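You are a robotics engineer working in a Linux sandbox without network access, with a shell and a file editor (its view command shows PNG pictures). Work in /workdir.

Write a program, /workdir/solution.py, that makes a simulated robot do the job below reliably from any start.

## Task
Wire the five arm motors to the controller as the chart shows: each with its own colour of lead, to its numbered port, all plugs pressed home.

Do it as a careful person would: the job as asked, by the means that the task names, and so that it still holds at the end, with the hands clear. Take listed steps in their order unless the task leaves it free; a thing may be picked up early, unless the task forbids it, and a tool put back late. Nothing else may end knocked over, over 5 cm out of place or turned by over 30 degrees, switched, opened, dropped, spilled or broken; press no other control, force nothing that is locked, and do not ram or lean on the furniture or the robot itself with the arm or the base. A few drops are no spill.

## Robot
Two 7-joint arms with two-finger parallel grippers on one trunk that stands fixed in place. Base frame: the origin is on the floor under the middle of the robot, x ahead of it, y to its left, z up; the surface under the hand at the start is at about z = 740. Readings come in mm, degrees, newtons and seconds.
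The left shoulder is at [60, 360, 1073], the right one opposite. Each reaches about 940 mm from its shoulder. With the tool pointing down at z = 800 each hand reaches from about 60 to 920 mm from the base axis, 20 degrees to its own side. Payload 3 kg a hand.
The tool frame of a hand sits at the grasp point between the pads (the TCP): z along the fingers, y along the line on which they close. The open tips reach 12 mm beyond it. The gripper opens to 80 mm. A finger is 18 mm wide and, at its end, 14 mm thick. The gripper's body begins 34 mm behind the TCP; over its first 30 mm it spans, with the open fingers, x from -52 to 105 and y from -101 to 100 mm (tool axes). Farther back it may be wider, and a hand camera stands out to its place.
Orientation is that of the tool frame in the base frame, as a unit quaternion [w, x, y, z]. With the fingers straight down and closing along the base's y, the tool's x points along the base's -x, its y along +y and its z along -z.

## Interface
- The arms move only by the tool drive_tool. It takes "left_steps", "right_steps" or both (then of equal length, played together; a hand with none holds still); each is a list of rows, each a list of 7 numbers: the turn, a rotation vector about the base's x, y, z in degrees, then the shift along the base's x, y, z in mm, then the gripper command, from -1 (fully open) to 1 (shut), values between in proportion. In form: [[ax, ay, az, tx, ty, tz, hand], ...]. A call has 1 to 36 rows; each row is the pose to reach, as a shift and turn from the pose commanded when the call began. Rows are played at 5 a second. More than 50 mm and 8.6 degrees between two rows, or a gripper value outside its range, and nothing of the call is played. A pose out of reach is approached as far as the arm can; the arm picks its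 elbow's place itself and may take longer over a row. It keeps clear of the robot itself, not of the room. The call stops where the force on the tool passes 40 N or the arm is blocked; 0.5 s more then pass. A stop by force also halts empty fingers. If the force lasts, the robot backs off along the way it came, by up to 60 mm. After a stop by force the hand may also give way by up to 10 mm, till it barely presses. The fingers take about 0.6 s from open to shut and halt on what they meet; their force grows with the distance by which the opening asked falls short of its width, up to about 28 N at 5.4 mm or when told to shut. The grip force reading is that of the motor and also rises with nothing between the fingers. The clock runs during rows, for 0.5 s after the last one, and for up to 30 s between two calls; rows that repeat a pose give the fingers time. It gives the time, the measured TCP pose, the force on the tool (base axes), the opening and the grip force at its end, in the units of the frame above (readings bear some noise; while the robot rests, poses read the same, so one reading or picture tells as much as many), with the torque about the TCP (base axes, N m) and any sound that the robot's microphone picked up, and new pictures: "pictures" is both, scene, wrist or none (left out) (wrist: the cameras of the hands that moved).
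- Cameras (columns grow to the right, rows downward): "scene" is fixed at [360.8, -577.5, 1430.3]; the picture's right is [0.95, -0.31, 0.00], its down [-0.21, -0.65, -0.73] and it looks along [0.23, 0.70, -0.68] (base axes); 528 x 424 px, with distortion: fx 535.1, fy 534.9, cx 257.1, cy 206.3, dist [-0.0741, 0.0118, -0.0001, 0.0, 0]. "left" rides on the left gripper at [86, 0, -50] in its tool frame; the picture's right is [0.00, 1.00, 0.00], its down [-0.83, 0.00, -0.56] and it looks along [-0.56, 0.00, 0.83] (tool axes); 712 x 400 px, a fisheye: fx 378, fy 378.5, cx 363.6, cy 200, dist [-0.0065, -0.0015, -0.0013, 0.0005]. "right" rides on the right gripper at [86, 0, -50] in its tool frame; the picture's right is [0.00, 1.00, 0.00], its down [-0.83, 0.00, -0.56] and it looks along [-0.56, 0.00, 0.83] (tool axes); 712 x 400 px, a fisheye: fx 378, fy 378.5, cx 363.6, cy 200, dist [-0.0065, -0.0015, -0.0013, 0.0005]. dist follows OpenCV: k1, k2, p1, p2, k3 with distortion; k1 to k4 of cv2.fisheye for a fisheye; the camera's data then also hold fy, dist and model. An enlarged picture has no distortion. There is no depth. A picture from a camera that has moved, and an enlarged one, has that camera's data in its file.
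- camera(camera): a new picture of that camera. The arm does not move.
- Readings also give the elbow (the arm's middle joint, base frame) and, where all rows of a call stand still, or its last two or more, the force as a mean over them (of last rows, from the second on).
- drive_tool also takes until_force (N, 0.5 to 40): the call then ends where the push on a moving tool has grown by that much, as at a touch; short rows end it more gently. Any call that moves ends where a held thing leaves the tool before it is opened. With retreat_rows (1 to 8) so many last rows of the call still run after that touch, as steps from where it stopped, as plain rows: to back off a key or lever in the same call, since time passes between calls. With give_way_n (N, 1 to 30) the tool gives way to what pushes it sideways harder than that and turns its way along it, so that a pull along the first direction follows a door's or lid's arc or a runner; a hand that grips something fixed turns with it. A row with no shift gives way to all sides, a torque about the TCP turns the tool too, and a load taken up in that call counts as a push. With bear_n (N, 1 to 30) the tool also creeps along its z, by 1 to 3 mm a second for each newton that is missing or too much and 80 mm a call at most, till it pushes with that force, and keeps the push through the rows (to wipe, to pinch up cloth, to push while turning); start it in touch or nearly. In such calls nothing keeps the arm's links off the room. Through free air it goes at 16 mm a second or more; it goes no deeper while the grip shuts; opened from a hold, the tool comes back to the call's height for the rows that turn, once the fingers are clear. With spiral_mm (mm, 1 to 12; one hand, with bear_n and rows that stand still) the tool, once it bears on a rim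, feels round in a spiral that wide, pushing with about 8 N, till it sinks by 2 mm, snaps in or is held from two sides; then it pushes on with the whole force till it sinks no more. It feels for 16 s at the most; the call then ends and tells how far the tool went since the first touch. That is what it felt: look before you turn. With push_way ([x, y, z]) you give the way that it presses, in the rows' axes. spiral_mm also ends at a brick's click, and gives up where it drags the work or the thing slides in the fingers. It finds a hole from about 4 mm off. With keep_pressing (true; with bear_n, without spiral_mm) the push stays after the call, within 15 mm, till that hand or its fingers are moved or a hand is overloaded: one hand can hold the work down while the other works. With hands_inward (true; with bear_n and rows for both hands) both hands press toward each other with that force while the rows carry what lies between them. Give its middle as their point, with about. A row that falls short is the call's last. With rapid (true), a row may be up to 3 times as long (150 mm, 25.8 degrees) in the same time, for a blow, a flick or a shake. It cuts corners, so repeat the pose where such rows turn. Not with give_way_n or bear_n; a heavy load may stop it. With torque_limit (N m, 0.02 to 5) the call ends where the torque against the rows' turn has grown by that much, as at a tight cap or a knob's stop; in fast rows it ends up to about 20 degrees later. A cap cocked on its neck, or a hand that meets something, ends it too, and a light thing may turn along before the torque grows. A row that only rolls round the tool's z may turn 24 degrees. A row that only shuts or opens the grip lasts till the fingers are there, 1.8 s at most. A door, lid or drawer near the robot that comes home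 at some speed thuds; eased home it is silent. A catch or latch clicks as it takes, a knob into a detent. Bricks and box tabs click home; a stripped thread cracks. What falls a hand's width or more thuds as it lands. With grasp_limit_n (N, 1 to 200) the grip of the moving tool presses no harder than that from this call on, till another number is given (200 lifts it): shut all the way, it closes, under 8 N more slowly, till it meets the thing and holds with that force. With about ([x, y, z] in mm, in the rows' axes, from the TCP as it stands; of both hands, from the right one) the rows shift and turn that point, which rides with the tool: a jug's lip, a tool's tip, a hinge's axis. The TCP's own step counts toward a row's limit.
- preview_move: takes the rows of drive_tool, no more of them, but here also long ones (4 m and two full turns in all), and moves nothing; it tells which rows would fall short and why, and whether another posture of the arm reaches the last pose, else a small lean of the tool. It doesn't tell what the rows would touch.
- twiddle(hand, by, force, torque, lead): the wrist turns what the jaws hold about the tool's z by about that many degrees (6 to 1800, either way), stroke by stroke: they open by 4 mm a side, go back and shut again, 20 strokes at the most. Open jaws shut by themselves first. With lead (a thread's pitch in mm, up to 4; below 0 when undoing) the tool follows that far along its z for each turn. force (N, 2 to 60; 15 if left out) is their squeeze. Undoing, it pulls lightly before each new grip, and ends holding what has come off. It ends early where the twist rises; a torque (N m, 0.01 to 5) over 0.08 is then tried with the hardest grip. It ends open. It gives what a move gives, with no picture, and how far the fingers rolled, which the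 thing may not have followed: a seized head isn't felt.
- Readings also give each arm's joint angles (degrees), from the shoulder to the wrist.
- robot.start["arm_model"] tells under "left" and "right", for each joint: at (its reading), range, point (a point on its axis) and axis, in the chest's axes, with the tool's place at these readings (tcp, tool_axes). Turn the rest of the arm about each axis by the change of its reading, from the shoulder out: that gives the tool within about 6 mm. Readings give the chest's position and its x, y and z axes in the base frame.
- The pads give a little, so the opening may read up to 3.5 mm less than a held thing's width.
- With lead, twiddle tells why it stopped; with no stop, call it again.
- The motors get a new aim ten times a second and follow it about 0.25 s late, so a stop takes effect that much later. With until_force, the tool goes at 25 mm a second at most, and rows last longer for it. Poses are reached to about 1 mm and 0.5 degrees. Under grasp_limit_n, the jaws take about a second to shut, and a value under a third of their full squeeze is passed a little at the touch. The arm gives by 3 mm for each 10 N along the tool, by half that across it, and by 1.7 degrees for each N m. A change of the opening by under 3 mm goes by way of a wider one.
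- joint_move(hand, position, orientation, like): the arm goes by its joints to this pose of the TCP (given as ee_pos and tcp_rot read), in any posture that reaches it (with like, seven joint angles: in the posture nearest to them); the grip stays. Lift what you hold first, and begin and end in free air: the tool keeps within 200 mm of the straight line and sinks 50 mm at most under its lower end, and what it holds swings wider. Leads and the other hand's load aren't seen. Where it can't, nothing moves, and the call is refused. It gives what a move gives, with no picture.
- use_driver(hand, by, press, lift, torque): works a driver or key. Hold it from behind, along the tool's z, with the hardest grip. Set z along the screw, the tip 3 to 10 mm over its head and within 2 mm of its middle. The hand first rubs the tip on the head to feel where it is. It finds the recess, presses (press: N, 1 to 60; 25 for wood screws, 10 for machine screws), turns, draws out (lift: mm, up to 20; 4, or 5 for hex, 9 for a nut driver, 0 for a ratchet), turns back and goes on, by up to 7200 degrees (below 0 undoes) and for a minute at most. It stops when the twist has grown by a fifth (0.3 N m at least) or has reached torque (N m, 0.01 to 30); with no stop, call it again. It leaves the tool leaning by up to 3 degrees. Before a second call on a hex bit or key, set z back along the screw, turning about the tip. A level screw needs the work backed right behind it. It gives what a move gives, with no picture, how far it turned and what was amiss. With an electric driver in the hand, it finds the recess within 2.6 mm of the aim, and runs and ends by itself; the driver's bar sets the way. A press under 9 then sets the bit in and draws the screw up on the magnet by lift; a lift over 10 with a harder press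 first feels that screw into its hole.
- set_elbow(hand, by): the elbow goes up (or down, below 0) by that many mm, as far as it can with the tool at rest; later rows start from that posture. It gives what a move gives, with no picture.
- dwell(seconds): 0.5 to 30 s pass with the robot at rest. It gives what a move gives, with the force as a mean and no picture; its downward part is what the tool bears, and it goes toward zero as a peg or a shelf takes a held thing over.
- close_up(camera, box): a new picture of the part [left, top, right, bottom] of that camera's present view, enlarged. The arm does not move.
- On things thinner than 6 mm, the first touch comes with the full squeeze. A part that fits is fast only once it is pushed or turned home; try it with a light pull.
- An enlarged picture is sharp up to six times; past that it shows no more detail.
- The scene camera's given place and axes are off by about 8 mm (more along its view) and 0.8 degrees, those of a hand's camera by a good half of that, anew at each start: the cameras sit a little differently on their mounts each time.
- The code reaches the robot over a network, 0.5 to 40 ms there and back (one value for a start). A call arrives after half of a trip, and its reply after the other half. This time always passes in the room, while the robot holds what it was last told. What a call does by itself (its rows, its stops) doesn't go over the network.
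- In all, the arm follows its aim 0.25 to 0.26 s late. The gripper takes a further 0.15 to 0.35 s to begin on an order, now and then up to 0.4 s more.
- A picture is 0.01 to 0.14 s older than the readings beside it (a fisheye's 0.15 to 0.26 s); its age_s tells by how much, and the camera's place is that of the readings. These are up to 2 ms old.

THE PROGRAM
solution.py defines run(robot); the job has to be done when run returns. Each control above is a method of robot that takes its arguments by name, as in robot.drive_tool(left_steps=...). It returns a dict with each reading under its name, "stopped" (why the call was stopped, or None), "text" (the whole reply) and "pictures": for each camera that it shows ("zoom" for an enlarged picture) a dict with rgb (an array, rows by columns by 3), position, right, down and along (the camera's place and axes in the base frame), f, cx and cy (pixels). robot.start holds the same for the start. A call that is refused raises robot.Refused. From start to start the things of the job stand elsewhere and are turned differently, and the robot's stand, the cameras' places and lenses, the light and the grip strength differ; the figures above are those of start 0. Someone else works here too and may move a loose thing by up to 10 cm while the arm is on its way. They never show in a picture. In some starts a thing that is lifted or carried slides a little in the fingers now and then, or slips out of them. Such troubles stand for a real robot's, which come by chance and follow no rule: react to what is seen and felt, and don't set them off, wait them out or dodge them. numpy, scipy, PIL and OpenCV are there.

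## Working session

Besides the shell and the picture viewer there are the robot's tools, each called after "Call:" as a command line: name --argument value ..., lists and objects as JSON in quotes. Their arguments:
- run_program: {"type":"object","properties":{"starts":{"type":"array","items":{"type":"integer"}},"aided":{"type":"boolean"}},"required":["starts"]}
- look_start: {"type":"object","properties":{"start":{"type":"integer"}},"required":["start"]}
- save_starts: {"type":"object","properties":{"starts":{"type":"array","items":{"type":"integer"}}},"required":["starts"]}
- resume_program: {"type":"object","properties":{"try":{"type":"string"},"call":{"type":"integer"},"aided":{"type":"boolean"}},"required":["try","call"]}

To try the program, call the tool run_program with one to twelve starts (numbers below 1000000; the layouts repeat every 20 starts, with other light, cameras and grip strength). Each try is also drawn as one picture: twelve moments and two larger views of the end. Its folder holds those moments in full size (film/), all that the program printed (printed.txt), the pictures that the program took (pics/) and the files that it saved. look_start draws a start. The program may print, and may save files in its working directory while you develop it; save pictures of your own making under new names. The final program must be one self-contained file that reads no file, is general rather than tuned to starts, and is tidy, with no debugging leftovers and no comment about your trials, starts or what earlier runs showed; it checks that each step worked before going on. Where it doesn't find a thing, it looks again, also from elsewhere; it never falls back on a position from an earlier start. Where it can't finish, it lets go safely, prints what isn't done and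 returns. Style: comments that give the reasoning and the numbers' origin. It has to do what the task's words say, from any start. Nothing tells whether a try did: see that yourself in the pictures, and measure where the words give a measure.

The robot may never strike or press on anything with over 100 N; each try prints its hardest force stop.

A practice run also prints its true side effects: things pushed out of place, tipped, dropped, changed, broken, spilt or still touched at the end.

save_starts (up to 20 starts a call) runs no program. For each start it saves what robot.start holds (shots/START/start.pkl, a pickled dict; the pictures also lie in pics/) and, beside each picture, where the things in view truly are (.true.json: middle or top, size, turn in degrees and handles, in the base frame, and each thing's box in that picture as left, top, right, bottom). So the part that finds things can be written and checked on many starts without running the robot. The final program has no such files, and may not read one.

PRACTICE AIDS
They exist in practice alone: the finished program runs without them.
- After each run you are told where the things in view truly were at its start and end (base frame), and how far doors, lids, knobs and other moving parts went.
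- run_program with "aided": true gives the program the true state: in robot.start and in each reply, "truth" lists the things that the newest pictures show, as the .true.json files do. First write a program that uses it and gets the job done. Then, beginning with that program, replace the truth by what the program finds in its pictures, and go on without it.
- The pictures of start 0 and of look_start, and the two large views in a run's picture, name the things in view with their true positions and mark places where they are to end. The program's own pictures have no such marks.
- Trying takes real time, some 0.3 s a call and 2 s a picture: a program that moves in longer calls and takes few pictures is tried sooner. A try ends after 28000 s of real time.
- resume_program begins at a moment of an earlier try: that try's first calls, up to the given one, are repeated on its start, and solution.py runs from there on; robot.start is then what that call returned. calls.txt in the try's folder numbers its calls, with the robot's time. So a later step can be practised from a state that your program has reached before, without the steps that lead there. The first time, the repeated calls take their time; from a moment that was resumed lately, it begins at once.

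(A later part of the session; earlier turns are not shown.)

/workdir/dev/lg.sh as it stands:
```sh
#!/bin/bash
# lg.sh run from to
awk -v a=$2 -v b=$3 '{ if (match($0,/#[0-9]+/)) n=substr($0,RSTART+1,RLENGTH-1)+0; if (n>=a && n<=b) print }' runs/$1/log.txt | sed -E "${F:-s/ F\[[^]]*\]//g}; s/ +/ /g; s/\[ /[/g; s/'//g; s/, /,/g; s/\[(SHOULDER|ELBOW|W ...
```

```bash
cd /workdir && sed -n 300,335p src/d_job.py; cat src/b_plugs.py
```

```text
        """
        if self.held[hand].R[2, 2] > 0.85:
            return 35 * unit(R[:, 0] * [1, 1, 0]) - 208 * UP
        rear = -R @ self.held[hand].R[:, 2]
        return 62 * unit(rear * [1, 1, 0]) - (253 - 35 * rear[2]) * UP

    def put_down(self, hand):
        """Lay the lead out in front of the board."""
        R = aim(inward(hand), 80)
        # Dragged farther than it is lowered, the cable cannot curl up. Dragged away from the
        # side where it leaves, it cannot wind round a finger.
        way = np.sign(self.trail(hand, R)[1]) * heading(90)
        high, low = Pose(self.station(1040) + 170 * way, R), Pose(self.station(780) - 130 * way, R)
        self.arms.go(*self.raised(hand), {hand: high}, {hand: low}, step=30)
        self.release(hand, 50)
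        self.arms.go({hand: low + 40 * (UP - way)}, {hand: low + 200 * UP})

    # ---- from hand to hand

    def take(self, hand, kind):
        """Grip the plug that hangs from the other hand."""
        arms, holder = self.arms, OTHER[hand]
        # The forearm of a slanting hand rises toward the holder, unless the lead hangs high.
        place, bearing = ((self.station(990), inward(hand)) if kind == 'side' else
                          ([440, 90 * SIDE[holder], 1190], -76 * SIDE[hand]))
        spot = Pose(place, aim(bearing, 90))
        # A cable keeps some of a sharp bend, so the holder leans the way that lowers its root.
        R = aim(inward(holder) + (0, 25, -25)[self.setbacks % 3],
                100 if self.held[holder].R[0, 2] > 0.7 else 70)
        arms.opening[hand] = 54
        arms.go(*self.raised(holder),
                {holder: Pose(spot.p - self.trail(holder, R), R),
                 hand: (spot @ grip(20, 10)).back(140)}, rest=8, gentle=True)
        arms.untwist()
        plug = self.line_up(hand, kind, spot, bearing)
        tool = hanging_grip(plug, kind)


# ------------------------------------------------------------------------------------- plugs

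# Body, nose and the cable's black boot as rounded boxes: middle, half sizes, radius of the edges.
PARTS = (([0, 0, -BODY / 2], [6.35, 8.65, BODY / 2 + 0.15], 2.2),
         ([0, 0, NOSE / 2 - 2], [3.3, 5.6, NOSE / 2 + 2.1], 1.0),
         ([0, 0, -BODY - 3.5], [3.15, 3.15, 6.5], 3.15))
MIDDLE = [0, 0, -BODY / 2]


def swung(plug, R):
    """A plug turned about its body's middle, in its own axes."""
    return plug @ Pose(MIDDLE, R).back(-BODY / 2)


def plug_edges():
    """Places along all edges: the rounding's axis, its direction, both faces, radius, part."""
    rows = []
    for part, (middle, half, radius) in enumerate(PARTS):
        for a, b, c in ((0, 1, 2), (1, 2, 0), (2, 0, 1)):
            length = half[a] - radius - 0.5
            for sb, sc, t in itertools.product((-1, 1), (-1, 1), np.linspace(-1, 1, int(half[a]))):
                along, one, two = np.eye(3)[[a, b, c]] * [[1], [sb], [sc]]
                core = (middle + along * t * length
                        + one * (half[b] - radius) + two * (half[c] - radius))
                if length > 0 and (part != 1 or core[2] > 0.5):  # the nose's root is in the body
                    rows.append((core, along, one, two, radius, part))
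    return [np.array(column) for column in zip(*rows)]


EDGES = plug_edges()


def plug_outline(eyes):
    """Edge points, their normals across the line of sight and their weights, for each eye."""
    core, along, one, two, radius, part = EDGES
    sight = core - eyes[:, None]
    faces = ((sight * one).sum(-1) < 0).astype(int) + ((sight * two).sum(-1) < 0)
    normal = unit(np.cross(along, sight))
    normal *= np.sign((normal * (one + two)).sum(-1) + 1e-9)[..., None]
    points = core + radius[:, None] * np.where((faces == 1)[..., None], normal, unit(one + two))
    # An edge with one face in view is an outline; with two it is a crease, which shows less.
    weight = ((faces == 1) + 0.3 * (faces == 2) * (part < 2)) * np.linalg.norm(
        np.cross(along, unit(sight)), axis=-1)
    # A point is hidden where its line of sight passes through another part.
    for k, (middle, half, _) in enumerate(PARTS):
        ends = [(np.add(middle, np.multiply(half, end)) - points) / (eyes[:, None] - points + 1e-9)
                for end in (-1, 1)]
        weight *= (part == k) | (np.minimum(*ends).max(-1).clip(0) > np.maximum(*ends).min(-1))
    return points, normal, weight


def nearest_edges(view, image, points, across):
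    """How far along `across` (-1 to 1) an edge lies from each point, and how clear it is."""
    steps = np.linspace(-1, 1, 14)
    between = (steps[1:] + steps[:-1]) / 2
    profile = view.sample(image, points[:, :, None] + across[:, :, None] * steps[:, None])
    jump = np.nan_to_num(np.linalg.norm(np.diff(profile, axis=2), axis=-1))
    faint = 0.02 + 4 * np.percentile(jump, 25)  # less than this is shading or grain
    jump = np.maximum(jump - np.median(jump, axis=-1, keepdims=True), 0)
    best = (np.sqrt(jump) * np.exp(-between ** 2)).argmax(-1).clip(1, len(between) - 2)
    a, b, c = (np.take_along_axis(jump, best[..., None] + k, -1)[..., 0] for k in (-1, 0, 1))
    offset = between[best] + (steps[1] - steps[0]) * (c - a) / (a + b + c + 1e-6)
    return offset, 1 - 1 / (1 + ((a + b + c) / faint) ** 2)


def fit_plug(view, colour, seeds, slack, shows=None):
    """(score, pose) of the plug that fits best; the score is its outline's share on clear edges.

    Each seed is drawn to ever nearer edges. slack: how far it is expected to be off, along and
    about the plug's axes. shows: tells which points are not covered by fingers or a socket.
    """
    p0, R0 = np.array([seed.p for seed in seeds]), np.array([seed.R for seed in seeds])
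    p, R = p0, R0
    image = np.dstack([1.8 * np.log(view.rgb + np.float32(100)), 0.7 * tint(view.rgb, colour)])
    stiff = np.diag(1 / np.r_[slack[:3], np.radians(slack[3:])] ** 2)
    for reach, rounds, kept in ((4.5, 2, 40), (3, 2, 20), (2, 2, 10), (1.4, 2, 6), (1, 2, 6),
                                (0.7, 3, 1)):
        reach = max(reach, 3.5 / view.scale(p[0]))  # an edge is some 3 px wide
        blurred = cv2.GaussianBlur(image, (0, 0), max(0.5, 0.08 * reach * view.scale(p[0])))
        for _ in range(rounds):
            points, normal, weight = plug_outline(np.einsum('sji,sj->si', R, view.position - p))
            world = p[:, None] + points @ R.transpose(0, 2, 1)
            if shows:
                weight *= shows(world)
            offset, clear = nearest_edges(view, blurred, world,
                                          reach * normal @ R.transpose(0, 2, 1))
            miss = offset = reach * offset
            J = np.concatenate([normal, np.cross(points, normal)], -1)
            drift = np.c_[np.einsum('sji,sj->si', R, p - p0),
                          np.radians(rotvec(R0.transpose(0, 2, 1) @ R))]
            # Least squares that trust stray edges less and less.
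            for width in (0.6, 0.3, 0.2):
                trust = weight * clear / (1 + (miss / (width * reach)) ** 2) ** 2
                JW = J.transpose(0, 2, 1) * trust[:, None] / (0.7 * reach) ** 2
                move = np.linalg.solve(JW @ J + stiff,
                                       JW @ offset[..., None] - stiff @ drift[..., None])[..., 0]
                miss = offset - np.einsum('ski,si->sk', J, move)
            p, R = p + np.einsum('sij,sj->si', R, move[:, :3]), R @ turn(np.degrees(move[:, 3:]))
        score = (weight * clear * np.exp(-(miss / (0.3 * reach)) ** 2)).sum(1) / (weight.sum(1) + 1)
        p, R, p0, R0 = (array[np.argsort(-score)[:kept]] for array in (p, R, p0, R0))
    return score.max(), Pose(p[0], R[0])


def body_colour(view, plug):
    """The mean colour of a plug's body."""
    return view.sample(view.rgb, plug(grid([-2, 2], [-3, 0, 3], [-16, -12, -8]))).mean((0, 1, 2))


def is_colour(rgb, colour):
    return max(COLOURS, key=lambda other: tint(rgb, other)) == colour


def edge_field(view, colour, shrink):
    """Two shrunk maps: the directions of edges, and how likely a plug's middle is there."""
    image = cv2.GaussianBlur(np.log(view.rgb + np.float32(20)), (0, 0), 1.2)
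    # As a squared complex number a gradient keeps its direction and loses its sign.
    field = ((cv2.Scharr(image, -1, 1, 0) + 1j * cv2.Scharr(image, -1, 0, 1)) ** 2).sum(2)
    field /= abs(field) + 12 * np.median(abs(field)) + 0.01
    field = cv2.resize(np.dstack([field.real, field.imag, abs(field), tint(view.rgb, colour)]),
                       None, None, shrink, shrink, cv2.INTER_AREA)
    # A body is plain, unlike a poster, or has more of its colour than the thin cable can show.
    likely = np.maximum(1 - cv2.medianBlur(np.uint8(255 * field[..., 2]), 11) / 255,
                        2 * cv2.blur(field[..., 3], (11, 11)) - 0.5)
    field = cv2.GaussianBlur(field[..., :2], (0, 0), 0.9) @ np.complex64([1, 1j])
    # Without this cap the cable, which is all edge, would outshine the plug.
    return field / (abs(field) + 0.15), likely


def hanging_seeds(view, colour, guess, spread):
    """Rough poses for a plug that hangs somewhere in the view, about as the guess does.

    White plugs hardly differ from a wall, but their edges are sharp. So outlines of many
    attitudes and sizes are slid over the directions of the picture's edges.
    """
    middle = guess(MIDDLE)
    centre, sight = view.project(middle), middle - view.position
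    level = unit(np.cross(sight, UP))
    shrink = 0.8 / view.scale(middle)  # to 1.25 mm a pixel, so that a plug fits in 51 x 51
    field, likely = edge_field(view, colour, shrink)
    field, likely = np.pad(field, 20), likely[5:-5, 5:-5]  # middles keep 5 px from the border
    poses, matches = [], []
    for far, yaw, sway, nod in itertools.product(
            1.13 ** np.arange(-1 - spread, 2 + spread), (0, 45, 90, 135),
            12 * np.arange(-1 - 2 * spread, 2 + 2 * spread),
            20 * np.arange(-0.5 - spread, 1 + spread)):
        R = turn(sway * np.cross(level, UP) + nod * level) @ turn(yaw * UP) @ guess.R
        pose = Pose(view.position + far * sight, R).back(-BODY / 2)
        points, normal, weight = (part[0] for part in plug_outline(pose.inverse()([view.position])))
        at = view.project(pose(points))
        across = unit(view.project(pose(points + 0.1 * normal)) - at) @ [1, 1j]
        pattern = np.zeros((51, 51), np.complex64)
        column, row = np.rint((at - centre) * shrink + 25).astype(int).clip(0, 50).T
        weight = weight * (2 - EDGES[1][:, 2])  # crosswise edges tell it from cable and wood grain
        np.add.at(pattern, (row, column), across ** 2 * weight / np.sqrt(weight.sum()))
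        poses.append(pose)
        matches.append(correlate(field, pattern))
    pixels, seeds = grid(*map(np.arange, likely.shape)), []
    off = np.linalg.norm(pixels + 5 - centre[::-1] * shrink, axis=-1)
    matches = matches * np.float32(likely * np.exp(-(off / 110) ** 2))  # nearer is likelier
    # A lamp or a finger may match best, so the seeds are shared out among several places.
    for share in (40, 20, 15, 10, 10):
        peak = pixels.reshape(-1, 2)[matches.max(0).argmax()]
        near = np.linalg.norm(pixels - peak, axis=-1) < 18
        for k in np.argsort(-matches[:, near].max(1))[:share]:
            ray = view.ray((pixels[near][matches[k, near].argmax(), ::-1] + 5.5) / shrink)
            swing = turn(np.degrees(np.cross(unit(sight), ray)))
            seeds.append(Pose(view.position, swing) @ (poses[k] + -view.position))
        matches[:, near] = 0
    return seeds


def hanging_plug(view, colour, guess):
    """(score, pose) of a plug that hangs free near the guess."""
    def fit(seeds, turn_slack):
        score, plug = fit_plug(view, colour, seeds, [12, 12, 12, 15, 15, turn_slack])
        return score * (1 if is_colour(body_colour(view, plug), colour) else 0.7), plug

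    fits = []
    for spread in (1, 2):
        fits.append(fit(hanging_seeds(view, colour, guess, spread), 25))
        # A plug turned the other way has much the same outline, so all turns get a second chance.
        first = fits[-1][1]
        fits.append(fit([first @ Pose([0, 0, 0], turn(yaw * UP)) + far * (first.p - view.position)
                         for yaw in range(0, 180, 15) for far in (-0.05, 0, 0.05)], 15))
        # Nothing covers a hanging plug, so about two thirds of its outline should show.
        if max(score for score, _ in fits) >= 0.62:
            break
    return max(fits, key=lambda fit: fit[0])


def held_plug(view, colour, tool, last, slack, shifts=(0,), tilts=(0,)):
    """(score, pose) of a plug between the pads; it can only have slid or turned in their plane."""
    def shows(points):
        # A finger spoils an edge where the line of sight runs through it or along its pad.
        ways = np.multiply.outer(np.arange(5, 40, 3), unit(view.position - points))
        sight = tool.inverse()(points + ways)
        sight[..., 1] = abs(sight[..., 1])
        return ((depth_in(sight, [-11, 7, -99], [11, 25, 13]).max(0) < 0)
                & np.isfinite(view.sample(view.rgb[..., 0], points)))

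    seeds = [tool @ swung(last + [x, 0, z], turn([0, tilt, 0]))
             for x, z, tilt in itertools.product(shifts, shifts, tilts)]
    return fit_plug(view, colour, seeds, slack, shows)


def propped_plug(view, colour, flat):
    """(score, pose) of a plug that its cable holds up or rolls; from near, size tells height."""
    sight = unit(view.position - flat.p)
    seeds = [swung(flat, turn([0, tilt, 0]) @ turn(roll * UP)) + nearer * sight
             for tilt in (-30, 0, 30) for roll in (-45, 0, 45, 90) for nearer in (0, 12, 24)]
    score, plug = fit_plug(view, colour, seeds, [8, 8, 8, 20, 20, 25])
    # With more freedom any fit scores about 0.1 better, so it has to lean by 15 as well.
    return (score - 0.1) * (abs(elevation(plug.R[:, 0])) < 75), plug


def lying_plugs(view, colour, surface, dropped):
    """[(score, pose)] of that colour's plugs whose middles lie on a 1 mm grid of points.

    Laid on that surface, a body's blob is centred whatever the viewpoint. White is brighter than
    mat and wood in its weakest channel, at a level that depends on the exposure.
    """
    if colour == 'white':
        flat, levels = view.sample(view.rgb.min(-1), surface), (55, 72, 94, 122, 158, 205)
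    else:
        flat, levels = view.sample(tint(view.rgb, colour), surface), (0.3, 0.55)
    middles, found = [np.divide(flat.shape, 2)], []  # the grid is laid round the likeliest place
    for level in levels:
        # The cable is under 9 wide; a body covers 400 mm2 from above and more from a slant.
        for area, (j, i) in blobs(flat > level, 9):
            if 200 < area < 1300 and all(np.hypot(i - k, j - m) > 4 for k, m in middles):
                middles.append((i, j))
    for i, j in np.array(middles, int):
        if np.isnan(flat[i, j]):
            continue
        seeds = [Pose(surface[i, j], aim(angle, 0)).back(back - BODY / 2)
                 for angle in range(0, 360, 20) for back in (-2, 3, 8)]
        score, plug = fit_plug(view, colour, seeds, [0.5, 8, 8, 20, 2, 2])
        if dropped and np.linalg.norm(view.position - plug.p) < 200:
            score, plug = max((score, plug), propped_plug(view, colour, plug), key=lambda f: f[0])
        body = body_colour(view, plug @ Pose([-3, 0, 0]))
        boot = view.sample(view.rgb, plug(grid([-2], [-1.5, 0, 1.5], [-27, -29, -31])))
        darker = np.log((body.max() + 10) / (boot.max(-1).min() + 10))
        # Wood grain or the mat's lines can feign half an outline, but no colour and no black boot.
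        score += 0.3 * tint(body, colour) + 0.25 * min(darker, 1.5)
        if score > 0.8 and is_colour(body, colour):
            found.append((score, plug))
    return found


def standing(view, colour, home):
    """How far that colour's plug stands proud of a socket; None unless it is clearly seen there."""
    # A plug that is not latched stands 6 proud. Cables can feign a third of an outline.
    score, plug = fit_plug(view, colour, [home.back(proud) for proud in (0, 3.5, 7)],
                           [1, 1, 4, 2, 2, 2], lambda points: points[..., 2] > home.p[2] + 0.5)
    proud = plug.p[2] - home.p[2]
    clear = score > 0.45 and proud > -1.2 and is_colour(body_colour(view, plug), colour)
    return proud if clear else None
```

```bash
cd /workdir && export OMP_NUM_THREADS=1 OPENBLAS_NUM_THREADS=1; ls runs/039_start211 | head -100 | tr '\n' ' '; echo; W=250 bash dev/lg.sh 039_start211 160 180; cat dev/show.py
```

```text
013_calib_None.pkl 013_chart_None.pkl 015_lying_yellow.pkl 016_lying_yellow.pkl 018_lying_yellow.pkl 023_hang_yellow.pkl 024_hang_yellow.pkl 026_hang_yellow.pkl 028_hang_yellow.pkl 034_held_yellow.pkl 042_hang_yellow.pkl 043_hang_yellow.pkl 045_hang_yellow.pkl 047_hang_yellow.pkl 050_held_yellow.pkl 052_aside_yellow.pkl 053_held_yellow.pkl 061_aside_yellow.pkl 062_held_yellow.pkl 072_lying_green.pkl 073_lying_green.pkl 075_lying_green.pkl 083_hang_green.pkl 085_hang_green.pkl 087_hang_green.pkl 089_hang_green.pkl 094_held_green.pkl 101_hang_green.pkl 102_hang_green.pkl 104_hang_green.pkl 106_hang_green.pkl 109_held_green.pkl 114_hang_green.pkl 115_hang_green.pkl 117_hang_green.pkl 119_hang_green.pkl 122_held_green.pkl 124_aside_green.pkl 125_held_green.pkl 132_aside_green.pkl 133_held_green.pkl 144_lying_white.pkl 145_lying_white.pkl 147_lying_white.pkl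 152_hang_white.pkl 153_hang_white.pkl 155_hang_white.pkl 157_hang_white.pkl 163_hang_white.pkl 164_hang_white.pkl 165_hang_white.pkl 166_hang_white.pkl 167_hang_white.pkl 168_hang_white.pkl 170_hang_white.pkl 177_hang_white.pkl 179_hang_white.pkl 181_hang_white.pkl 186_held_white.pkl 193_hang_white.pkl 194_hang_white.pkl 196_hang_white.pkl 198_hang_white.pkl 200_hang_white.pkl 203_held_white.pkl 205_aside_white.pkl 206_held_white.pkl 214_aside_white.pkl 215_held_white.pkl 225_lying_red.pkl 226_lying_red.pkl 228_lying_red.pkl 234_hang_red.pkl 235_hang_red.pkl 237_hang_red.pkl 239_hang_red.pkl 241_hang_red.pkl 246_held_red.pkl 253_hang_red.pkl 254_hang_red.pkl 256_hang_red.pkl 258_hang_red.pkl 261_held_red.pkl 263_aside_red.pkl 264_held_red.pkl 272_aside_red.pkl 273_held_red.pkl 283_lying_blue.pkl 284_lying_blue.pkl 286_lying_blue.pkl 291_hang_blue.pkl 292_hang_blue.pkl 294_hang_blue.pkl 296_hang_blue.pkl 301_held_blue.pkl 308_hang_blue.pkl 309_hang_blue.pkl 311_hang_blue.pkl 313_hang_blue.pkl 315_hang_blue.pkl 
 #160 t291.6 n17 l [480.1,110.6,1119.5] w16.1 q[15 -18 6 136 43 56 -92] e356 r [480.0,-49.9,1099.8] w16.7 q[10 -6 26 121 3 65 -56] e-316
 #161 t292.7 n1 l [480.1,110.5,1119.8] w40.4 q[15 -18 6 136 43 56 -92] e356
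STEP #161 t292.7 white {left: None,right: any}  12:50:29
 #162 t296.6 n17 l [480.2,130.6,1048.0] w54.6 q[17 -8 -8 145 81 69 -133] e361 r [481.2,-62.4,1248.4] w16.7 q[10 -4 27 96 -6 94 -53] e-313
 hang #163 0.67 guess [480. 0. 998.] c [543.7 11.9 1009.3] yaw -20 tilt 30 
 hang #164 0.71 guess [480. 0. 998.] c [511.6 -57.4 1008.1] yaw -15 tilt 19 
 hang #165 0.64 guess [480. 0. 998.] c [475.3 -35.9 999.6] yaw -15 tilt 9 
 hang #166 0.75 guess [480. 0. 998.] c [451.8 0.9 998.7] yaw -14 tilt 11 
 hang #167 0.79 guess [480. 0. 998.] c [445.2 27.4 1002.8] yaw -12 tilt 18 
 hang #168 0.78 guess [480. 0. 998.] c [448.2 30.2 1003.3] yaw -12 tilt 17 
 #169 t306.2 n7 l [460.6,85.0,1011.3] w54.6 q[19 2 -6 140 79 77 -136] e338
 hang #170 0.54 guess [448.2 30.2 1003.3] c [473.8 48. 1011.5] yaw -82 tilt 61 
 #171 t313.4 n25 l [459.8,84.5,1009.6] w54.6 q[-72 29 89 142 60 52 -128] e482 r [480.3,-61.7,1249.2] w16.7 q[11 -4 27 96 -6 94 -53] e-313
 NOTE #171 [the left forearm leant on something,up to 39 N,stopped in row 1 (left hand): the arm was blocked (forearm on something outside); the commanded pose is now the measured one]
 #172 t314.1 n1 l [460.9,84.8,1011.6] w54.6 q[-72 29 89 141 60 52 -128] e482 r [481.3,-61.9,1249.2] w16.7 q[11 -4 27 95 -6 94 -53] e-312
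REGROUP #172 t314.1 white setbacks 1 afresh False {left: None,right: any} 
 #173 t317.3 n0 joint_move l [460.7,84.9,1011.4] w54.6 q[0 2 13 140 78 76 -136] e342
 #174 t318.4 n1 l [460.7,84.9,1011.4] w34.3 q[0 2 13 140 78 76 -136] e342
 #175 t322.3 n17 l [681.8,290.1,1080.3] w34.3 q[1 13 6 100 -1 67 -82] e347
STEP #175 t322.3 white {left: None,right: any}  12:52:02
 #176 t327.0 n21 l [479.9,131.5,1048.0] w54.5 q[1 -8 7 145 82 70 -134] e349 r [507.1,-56.4,1249.5] w16.7 q[11 -2 26 94 -9 90 -78] e-309
 hang #177 0.65 guess [480. 0. 998.] c [486.1 5.5 1001.6] yaw 0 tilt 20 
 #178 t330.3 n8 l [484.4,60.9,1011.3] w54.5 q[7 -1 13 142 95 62 -145] e334
 hang #179 0.80 guess [486.1 5.5 1001.6] c [486.1 13. 1001.6] yaw 8 tilt 20 
 #180 t332.8 n6 l [476.8,67.7,1011.2] w54.5 q[8 -5 14 147 105 57 -150] e335
for f in ('src/a_base.py','src/b_plugs.py','dev/draw.py'): exec(open(f).read())
import sys
def load(f):
    d=pickle.load(open(f,'rb')); d['view']=View(d['picture'],d['seats'][d['hand']]); d['tool']=Pose(*d['tools'][d['hand']]); return d
if __name__=='__main__':
    ims=[]
    for f in sys.argv[3:]:
        d=load(f); v=d['view']; S=int(sys.argv[2]); im=cv2.resize(v.rgb,(S,S*v.rgb.shape[0]//v.rgb.shape[1]),interpolation=cv2.INTER_AREA).copy(); k=S/v.rgb.shape[1]
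        if d.get('fit'):
            p,R=d['fit']; pts,_,w=plug_outline((R.T@(v.position-p))[None])
            for (x,y),ww in zip((v.project(p+pts[0]@R.T)+.5)*k-.5,w[0]):
                if ww>0: cv2.circle(im,(int(x*8),int(y*8)),6,(0,255,255) if ww>.4 else (255,0,255),-1,cv2.LINE_AA,3)
        cv2.putText(im,f[5:8]+' '+f.split('/')[-1][:-4]+f" {d.get('score',0):.2f}",(3,14),0,.45,(255,255,0)); ims.append(im)
    H=max(i.shape[0] for i in ims); sheet([np.pad(i,((0,H-i.shape[0]),(0,0),(0,0))) for i in ims],int(sys.argv[1]))
```

```bash
cd /workdir && export OMP_NUM_THREADS=1 OPENBLAS_NUM_THREADS=1; python3 dev/show.py 2 500 runs/039_start211/168_hang_white.pkl runs/039_start211/170_hang_white.pkl runs/039_start204/160_hang_white.pkl runs/039_start204/162_hang_white.pkl; W=250 bash dev/lg.sh 039_start204 152 172
```

```text
 #152 t270.1 n1 r [451.4,-6.4,989.2] w16.2 q[13 10 9 142 107 79 -145] e-316
STEP #152 t270.1 white {left: any,right: side}  12:49:39
 #153 t274.1 n17 l [452.3,109.3,1120.4] w15.9 q[16 -23 6 140 43 56 -91] e363 r [452.3,-50.5,1100.6] w16.1 q[10 -10 26 125 5 65 -56] e-322
 #154 t275.2 n1 l [451.9,109.5,1120.2] w40.0 q[16 -23 6 140 43 56 -91] e365
STEP #154 t275.2 white {left: None,right: any}  12:49:59
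 #155 t279.1 n17 l [451.4,131.8,1047.2] w54.1 q[20 -13 -10 150 81 67 -134] e370 r [451.4,-61.4,1248.7] w16.1 q[7 -9 30 100 -3 94 -53] e-317
 #156 t280.5 n0 joint_move l [451.6,132.1,1047.2] w54.1 q[-3 -13 12 150 84 72 -134] e342
 hang #157 0.82 guess [451.6 0. 998. ] c [414.2 -24.1 1000.6] yaw 24 tilt 19 
 hang #158 0.78 guess [451.6 0. 998. ] c [444.5 -39.1 999.1] yaw -11 tilt 12 
 hang #159 0.75 guess [451.6 0. 998. ] c [456.9 -33.4 997.9] yaw -6 tilt 10 
 hang #160 0.76 guess [451.6 0. 998. ] c [457.1 -31.5 997.4] yaw -9 tilt 9 
 #161 t288.0 n10 l [463.2,22.7,984.2] w54.1 q[2 17 16 137 98 86 -146] e334
 hang #162 0.71 guess [457.1 -31.5 997.4] c [435.4 -13. 1094.5] yaw -79 tilt 62 
REGROUP #162 t288.0 white setbacks 1 afresh False {left: None,right: any} 
 #163 t291.9 n1 l [463.2,22.8,984.2] w34.1 q[2 17 16 137 98 86 -146] e334
 #164 t296.4 n20 l [631.3,289.1,1079.7] w34.1 q[0 4 7 112 0 64 -83] e350
STEP #164 t296.4 white {left: None,right: any}  12:51:21
 #165 t301.1 n21 l [451.1,132.0,1047.7] w53.9 q[7 -13 2 150 82 70 -134] e356 r [478.6,-55.5,1249.4] w16.1 q[9 -7 29 99 -7 89 -77] e-316
 hang #166 0.85 guess [451.6 0. 998. ] c [441.6 8.8 997.5] yaw 45 tilt 19 
 hang #167 0.84 guess [451.6 0. 998. ] c [441.6 8.9 997.6] yaw 45 tilt 19 
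 #168 t307.8 n18 l [451.0,67.4,1010.5] w53.9 q[12 -5 7 147 94 64 -135] e340 r [435.0,-75.2,1249.3] w16.1 q[6 -11 30 102 0 96 -36] e-320
 hang #169 0.84 guess [452.3 -2.5 997.6] c [448.8 -1.3 998.8] yaw -1 tilt 20 
 #170 t309.5 n2 l [451.5,54.9,1008.7] w53.9 q[13 -3 8 145 92 66 -133] e336
 hang #171 0.84 guess [448.8 -1.3 998.8] c [449.2 -2.1 998.6] yaw -1 tilt 19 
 #172 t312.4 n8 l [448.9,5.8,992.1] w53.9 q[16 2 11 142 98 61 -136] e318
```

View /workdir/m.png

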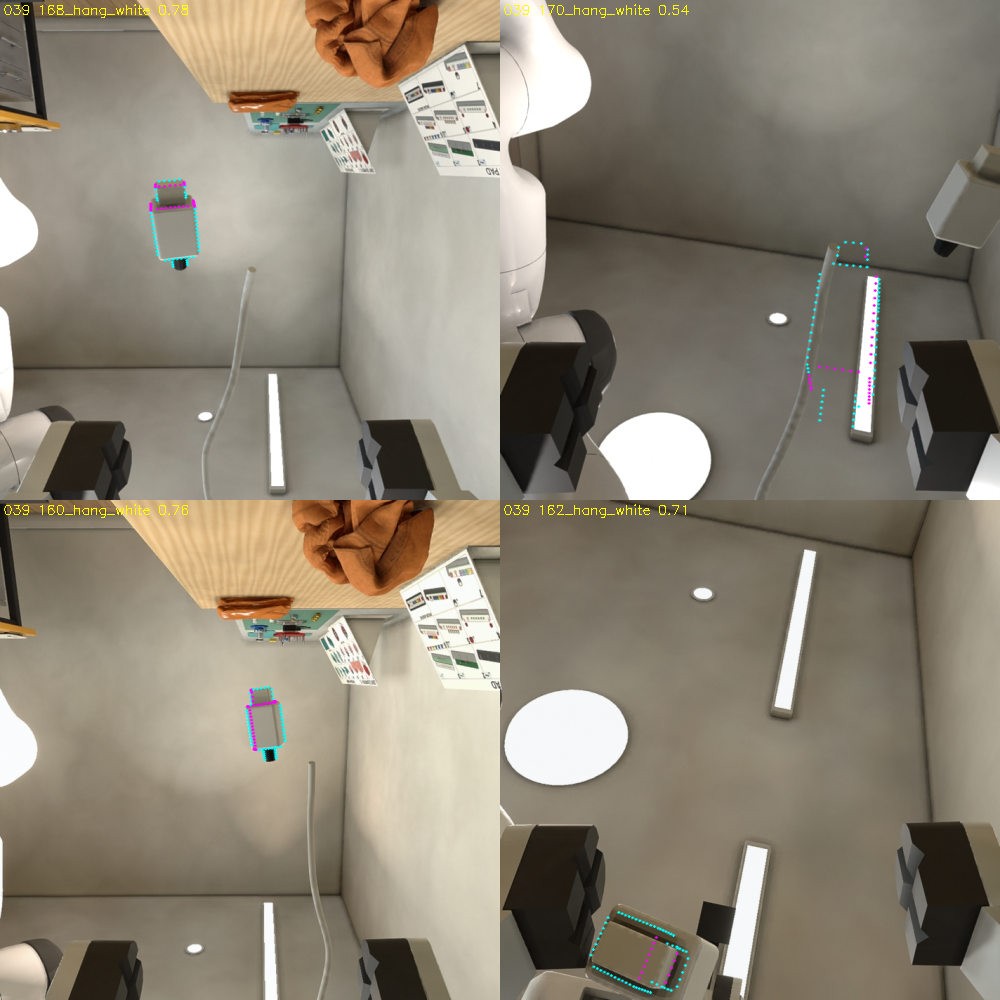

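```bash
cd /workdir && export OMP_NUM_THREADS=1 OPENBLAS_NUM_THREADS=1; cat build.py; cat dev/hooks.py 2>/dev/null | head -120; ls dev; ls runs | tail -50 | tr '\n' ' '; df -h . | tail -1
```

```text
"""build.py [final] [assist] [state=path] [stop=expr] [extra=file]"""
import sys, base64, re
args = dict(a.split('=', 1) if '=' in a else (a, 1) for a in sys.argv[1:])
text = ''.join(open('src/' + f).read() for f in ('a_base.py', 'b_plugs.py', 'c_arms.py', 'd_job.py'))
if 'final' not in args:
    st = args.get('state')
    text += f"\nASSIST = {'assist' in args}\nSTOP = {args.get('stop')!r}\nONLY = {args.get('only')!r}\nCALL0 = {int(re.findall(r'state_([0-9]+)', st)[0]) if st else 0}\n"
    text += f"STATE = {base64.b64encode(open(st, 'rb').read()) if st else None!r}\n" + open('dev/hooks.py').read()
    if 'extra' in args: text += open(args['extra']).read()
compile(text, 'solution.py', 'exec')
open('solution.py', 'w').write(text)


# =================================================================== DEV HOOKS (not in the final file)
import pickle as _pk, base64 as _b64, time as _time, traceback as _tb
np.set_printoptions(precision=1, suppress=True, linewidth=200)
class _D: n = CALL0; truth = []; job = None; k = 0; t = 0; log = open('log.txt', 'w')
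def _log(*a, show=False):
    print(*a, file=_D.log, flush=True)
    if show: print(*a)
def _descr(q): return 'None' if q is None else f"c {q([0,0,-8])} yaw {wrap(azimuth(q.R[:,1]),180):.0f} tilt {np.degrees(np.arccos(np.clip(-q.R[2, 2],-1,1))):.0f}"
class _Robot:
    def __init__(s, r): s.r = r; s.start = r.start; s.Refused = r.Refused
    def __getattr__(s, name):
        def call(**kw):
            _D.n += 1
            rep = getattr(s.r, name)(**kw)
            if rep.get('pictures') and 'truth' in rep: _D.truth = rep['truth']
            if 'time_s' in rep:
                _D.t = rep['time_s']
                hs = [h for h in HANDS if h + '_steps' in kw or kw.get('hand') == h]
                _log(f" #{_D.n} t{_D.t} n{len(kw.get(hs[0] + '_steps', '')) if hs else 0}", name if name != 'drive_tool' else {k: v for k, v in kw.items() if 'steps' not in k} or '', *[f"{h[0]} {rep[h + '_ee_pos']} F{rep[h + '_ft_force']} w{rep[h + '_gripper_width']} q{np.round(rep[h + '_joint angles']).astype(int)} e{rep[h + '_elbow'][1]:.0f}" for h in hs])
                extra = [l for l in rep['text'].split('\n') if not l.startswith(('time_s', 'left', 'right', 'chest', 'truth', 'stops so far'))]
                if extra: _log(f'   NOTE #{_D.n}', extra, show=any(w not in ('heard: snap',) and 'as much as was asked' not in w and not w.startswith(('stops so far', 'hardest press')) for w in extra))
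            return rep
        return call
def _keep(name, **kw):
    _D.k += 1; j = _D.job
    _pk.dump(dict(kw, truth=_D.truth, colour=j.colour, seats=j.arms.seats, board=j.board and (j.board.p, j.board.R), chart=j.chart and (j.chart.p, j.chart.R), seated=set(j.seated),
                  tools={h: (j.arms.pose(h).p, j.arms.pose(h).R) for h in HANDS}, kind=dict(j.kind)), open(f'{_D.n:03d}_{name}_{j.colour}.pkl', 'wb'))
def _hand(view): return min(HANDS, key=lambda h: np.linalg.norm(_D.job.arms.pose(h)([86, 0, -50]) - view.position))
def _true(colour, near):
    T = [t for t in _D.truth if t['name'] == colour + ' plug']
    return min(T, key=lambda t: np.linalg.norm(near - t['centre'])) if T else None
def _tt(t): return '' if t is None else f"| true {t['centre']} yaw {wrap(t['yaw'],180):.0f} tilt {t.get('tilt')}"
_hanging, _held, _lying, _calibrate, _find_socket = hanging_plug, held_plug, lying_plugs, calibrate, find_socket
def hanging_plug(view, colour, guess):
    sc, q = _hanging(view, colour, guess); t = _true(colour, guess.p)
    _keep('hang', picture=view.picture, hand=_hand(view), guess=(guess.p, guess.R), fit=q and (q.p, q.R), score=sc)
    _log(f'  hang #{_D.n} {sc:.2f} guess {guess([0,0,-8])}', _descr(q), _tt(t))
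    if ASSIST and t and (sc < .45 or np.linalg.norm(q([0, 0, -8]) - t['centre']) > 8 or abs(wrap(azimuth(q.R[:, 1]) - t['yaw'], 180)) > 15):
        seeds = [Pose(t['centre'], turn(heading(a) * t.get('tilt', 0)) @ aim(t['yaw'] - 90, 90)).back(-8) for a in range(0, 360, 30)]
        sc, q = fit_plug(view, colour, seeds, [1, 1, 1, 5, 5, 3]); _log(f'  ASSISTED hang #{_D.n} {sc:.2f}', _descr(q), show=True); sc = 1
    return sc, q
def held_plug(view, colour, tool, last, *search):
    sc, q = _held(view, colour, tool, last, *search); t = _true(colour, tool.p); rel = tool.inverse() @ q
    eye = _hand(view); own = np.linalg.norm(_D.job.arms.pose(eye).p - tool.p) < 1
    _keep('held' if own else 'aside', picture=view.picture, hand=eye, last=(last.p, last.R), fit=(q.p, q.R), score=sc, search=search)
    _log(f'  {"held" if own else "aside"} #{_D.n} {sc:.2f} moved {rel.p - last.p} {rotvec(rel.R @ last.R.T)}', _descr(q), _tt(t))
    return sc, q
def lying_plugs(view, colour, surface, dropped):
    t0 = _time.process_time(); F = _lying(view, colour, surface, dropped)
    _keep('lying', picture=view.picture, hand=_hand(view), surface=surface.astype(np.float32)[::10, ::10])
    _log(f'  lying #{_D.n} {_time.process_time() - t0:.1f}s', [(round(float(s), 2), *q([0, 0, -8])[:2].round().astype(int).tolist(), int(azimuth(q.R[:, 2]))) for s, q in F], '| true', [(*t['centre'], t['yaw']) for t in _D.truth if t['name'] == colour + ' plug'])
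    return F
_standing = standing
def standing(view, colour, home):
    out = _standing(view, colour, home); old = _D.job.colour; _D.job.colour = colour
    _keep('home', picture=view.picture, hand=_hand(view), home=(home.p, home.R)); _D.job.colour = old
    _log(f'  home #{_D.n} {colour} {home.p} {out}', show=out is not None and out > 1); return out
def calibrate(board, pictures):
    _keep('calib', pictures=pictures); t0 = _time.process_time(); out = _calibrate(board, pictures)
    _log('  calibrated', out and (out[0].p, round(azimuth(out[0].R[:, 0]), 2), out[1]), f'from {board.p} in {_time.process_time() - t0:.1f}s', show=True); return out
_read_chart = read_chart
def read_chart(views, chart):
    _keep('chart', pictures=[(_hand(v), v.picture) for v in views]); out = _read_chart(views, chart)
    _log('  chart', chart.p, out and ' '.join(m[:2] + c[0] + p for m, c, p in out), show=True); return out
def _plain(x):
    if isinstance(x, Pose): return ('POSE', x.p, x.R)
    if isinstance(x, dict): return {k: (np.zeros((400, 712, 0)) if k == 'rgb' else _plain(v)) for k, v in x.items()}
    if isinstance(x, (list, tuple)): return type(x)(_plain(v) for v in x)
    return x
def _rich(x):
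    if isinstance(x, tuple) and len(x) == 3 and isinstance(x[0], str) and x[0] == 'POSE': return Pose(x[1], x[2])
    if isinstance(x, dict): return {k: _rich(v) for k, v in x.items()}
    if isinstance(x, (list, tuple)): return type(x)(_rich(v) for v in x)
    return x
_step, _init, _survey, _wire, _regroup = Job.step, Job.__init__, Job.survey, Job.wire, Job.regroup
def _state(self):
    _pk.dump(_plain(dict(job={k: v for k, v in vars(self).items() if k not in ('arms', 'troubles')}, arms={k: v for k, v in vars(self.arms).items() if k != 'robot'}, rows=_D.rows)), open(f'state_{_D.n}.pkl', 'wb'))
def step(self):
    if _D.resumed and _D.resumed[0] == self.colour: self.setbacks, self.tried = _D.resumed[1:]
    _D.resumed = None
    _state(self)
    _log(f'STEP #{_D.n} t{_D.t} {self.colour}', self.kind, list(self.seated), _time.strftime('%T'))
    if STOP and eval(STOP, dict(job=self, n=_D.n, t=_D.t)): raise KeyboardInterrupt
    return _step(self)
def regroup(self, afresh):
    _log(f'REGROUP #{_D.n} t{_D.t} {self.colour} setbacks {self.setbacks} afresh {afresh}', self.kind, list(self.seated), show=True)
    return _regroup(self, afresh)
def init(self, robot):
    _D.job = self; _D.resumed = None
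    if STATE:
        S = _rich(_pk.loads(_b64.b64decode(STATE))); robot.start = dict(S['arms']['reading'], pictures={h: S['arms']['first'][h][1] for h in HANDS}); _init(self, robot)
        vars(self).update(S['job']); vars(self.arms).update(S['arms']); _D.rows = S['rows']; _D.resumed = (self.colour, 0, self.tried)
    else: _init(self, robot)
def survey(self, attempt):
    if not STATE: _D.rows = _survey(self, attempt)
    return [r for r in _D.rows if not ONLY or r[1] in ONLY]
Job.step, Job.__init__, Job.survey, Job.regroup = step, init, survey, regroup
_inspect = Job.inspect
def inspect(self, rows):
    _inspect(self, rows)
    if ONLY: raise KeyboardInterrupt
Job.inspect = inspect
_run = run
def run(robot):
    t0 = _time.time()
    try: _run(_Robot(robot))
    except KeyboardInterrupt: _log('stopped by hook', show=True)
    except Exception: _log(_tb.format_exc()[-900:], show=True)
    _log(f'END #{_D.n} t{_D.t} real {_time.time() - t0:.0f}s cpu {_time.process_time():.0f}s', sorted(_D.job.seated), show=True)
base.py
base2.py
boards.pkl
body.py
draw.py
e1.py
e2.py
e3.py
e4.py
e5.py
e6.py
e7.py
ed.py
el.py
el2.py
fake.py
first.py
frozen.py
hooks.py
hs.py
kin.py
lg.sh
m2.py
mont.py
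p1.py
recon.py
show.py
slip.py
st1.py
st2.py
st3.py
st4.py
st5.py
st6.py
t.py
t10.py
t11.py
t12.py
t13.py
t14.py
t2.py
t3.py
t4.py
t5.py
t6.py
t7.py
t8.py
t9.py
vis.py
wall.py
x1.py
x2.py
x3.py
x4.py
x5.py
022_start23 022_start26 023_start22 023_start23 023_start26 023_start28 024_start21 024_start23 024_start26 024_start28 025_start40 025_start46 026_start40 026_start46 027_start31 027_start40 028_start41 028_start42 029_start53 029_start59 030_start67 030_start78 031_start67 032_start64 032_start71 033_start86 033_start99 034_start103 034_start105 034_start108 034_start109 035_start101 035_start102 036_start201 036_start202 036_start210 036_start212 036_start214 036_start215 037_start201 038_start201 038_start202 038_start210 038_start215 039_start204 039_start207 039_start211 039_start216 039_start217 039_start220 /dev/vda        252G  8.3G   73G  11% /
```

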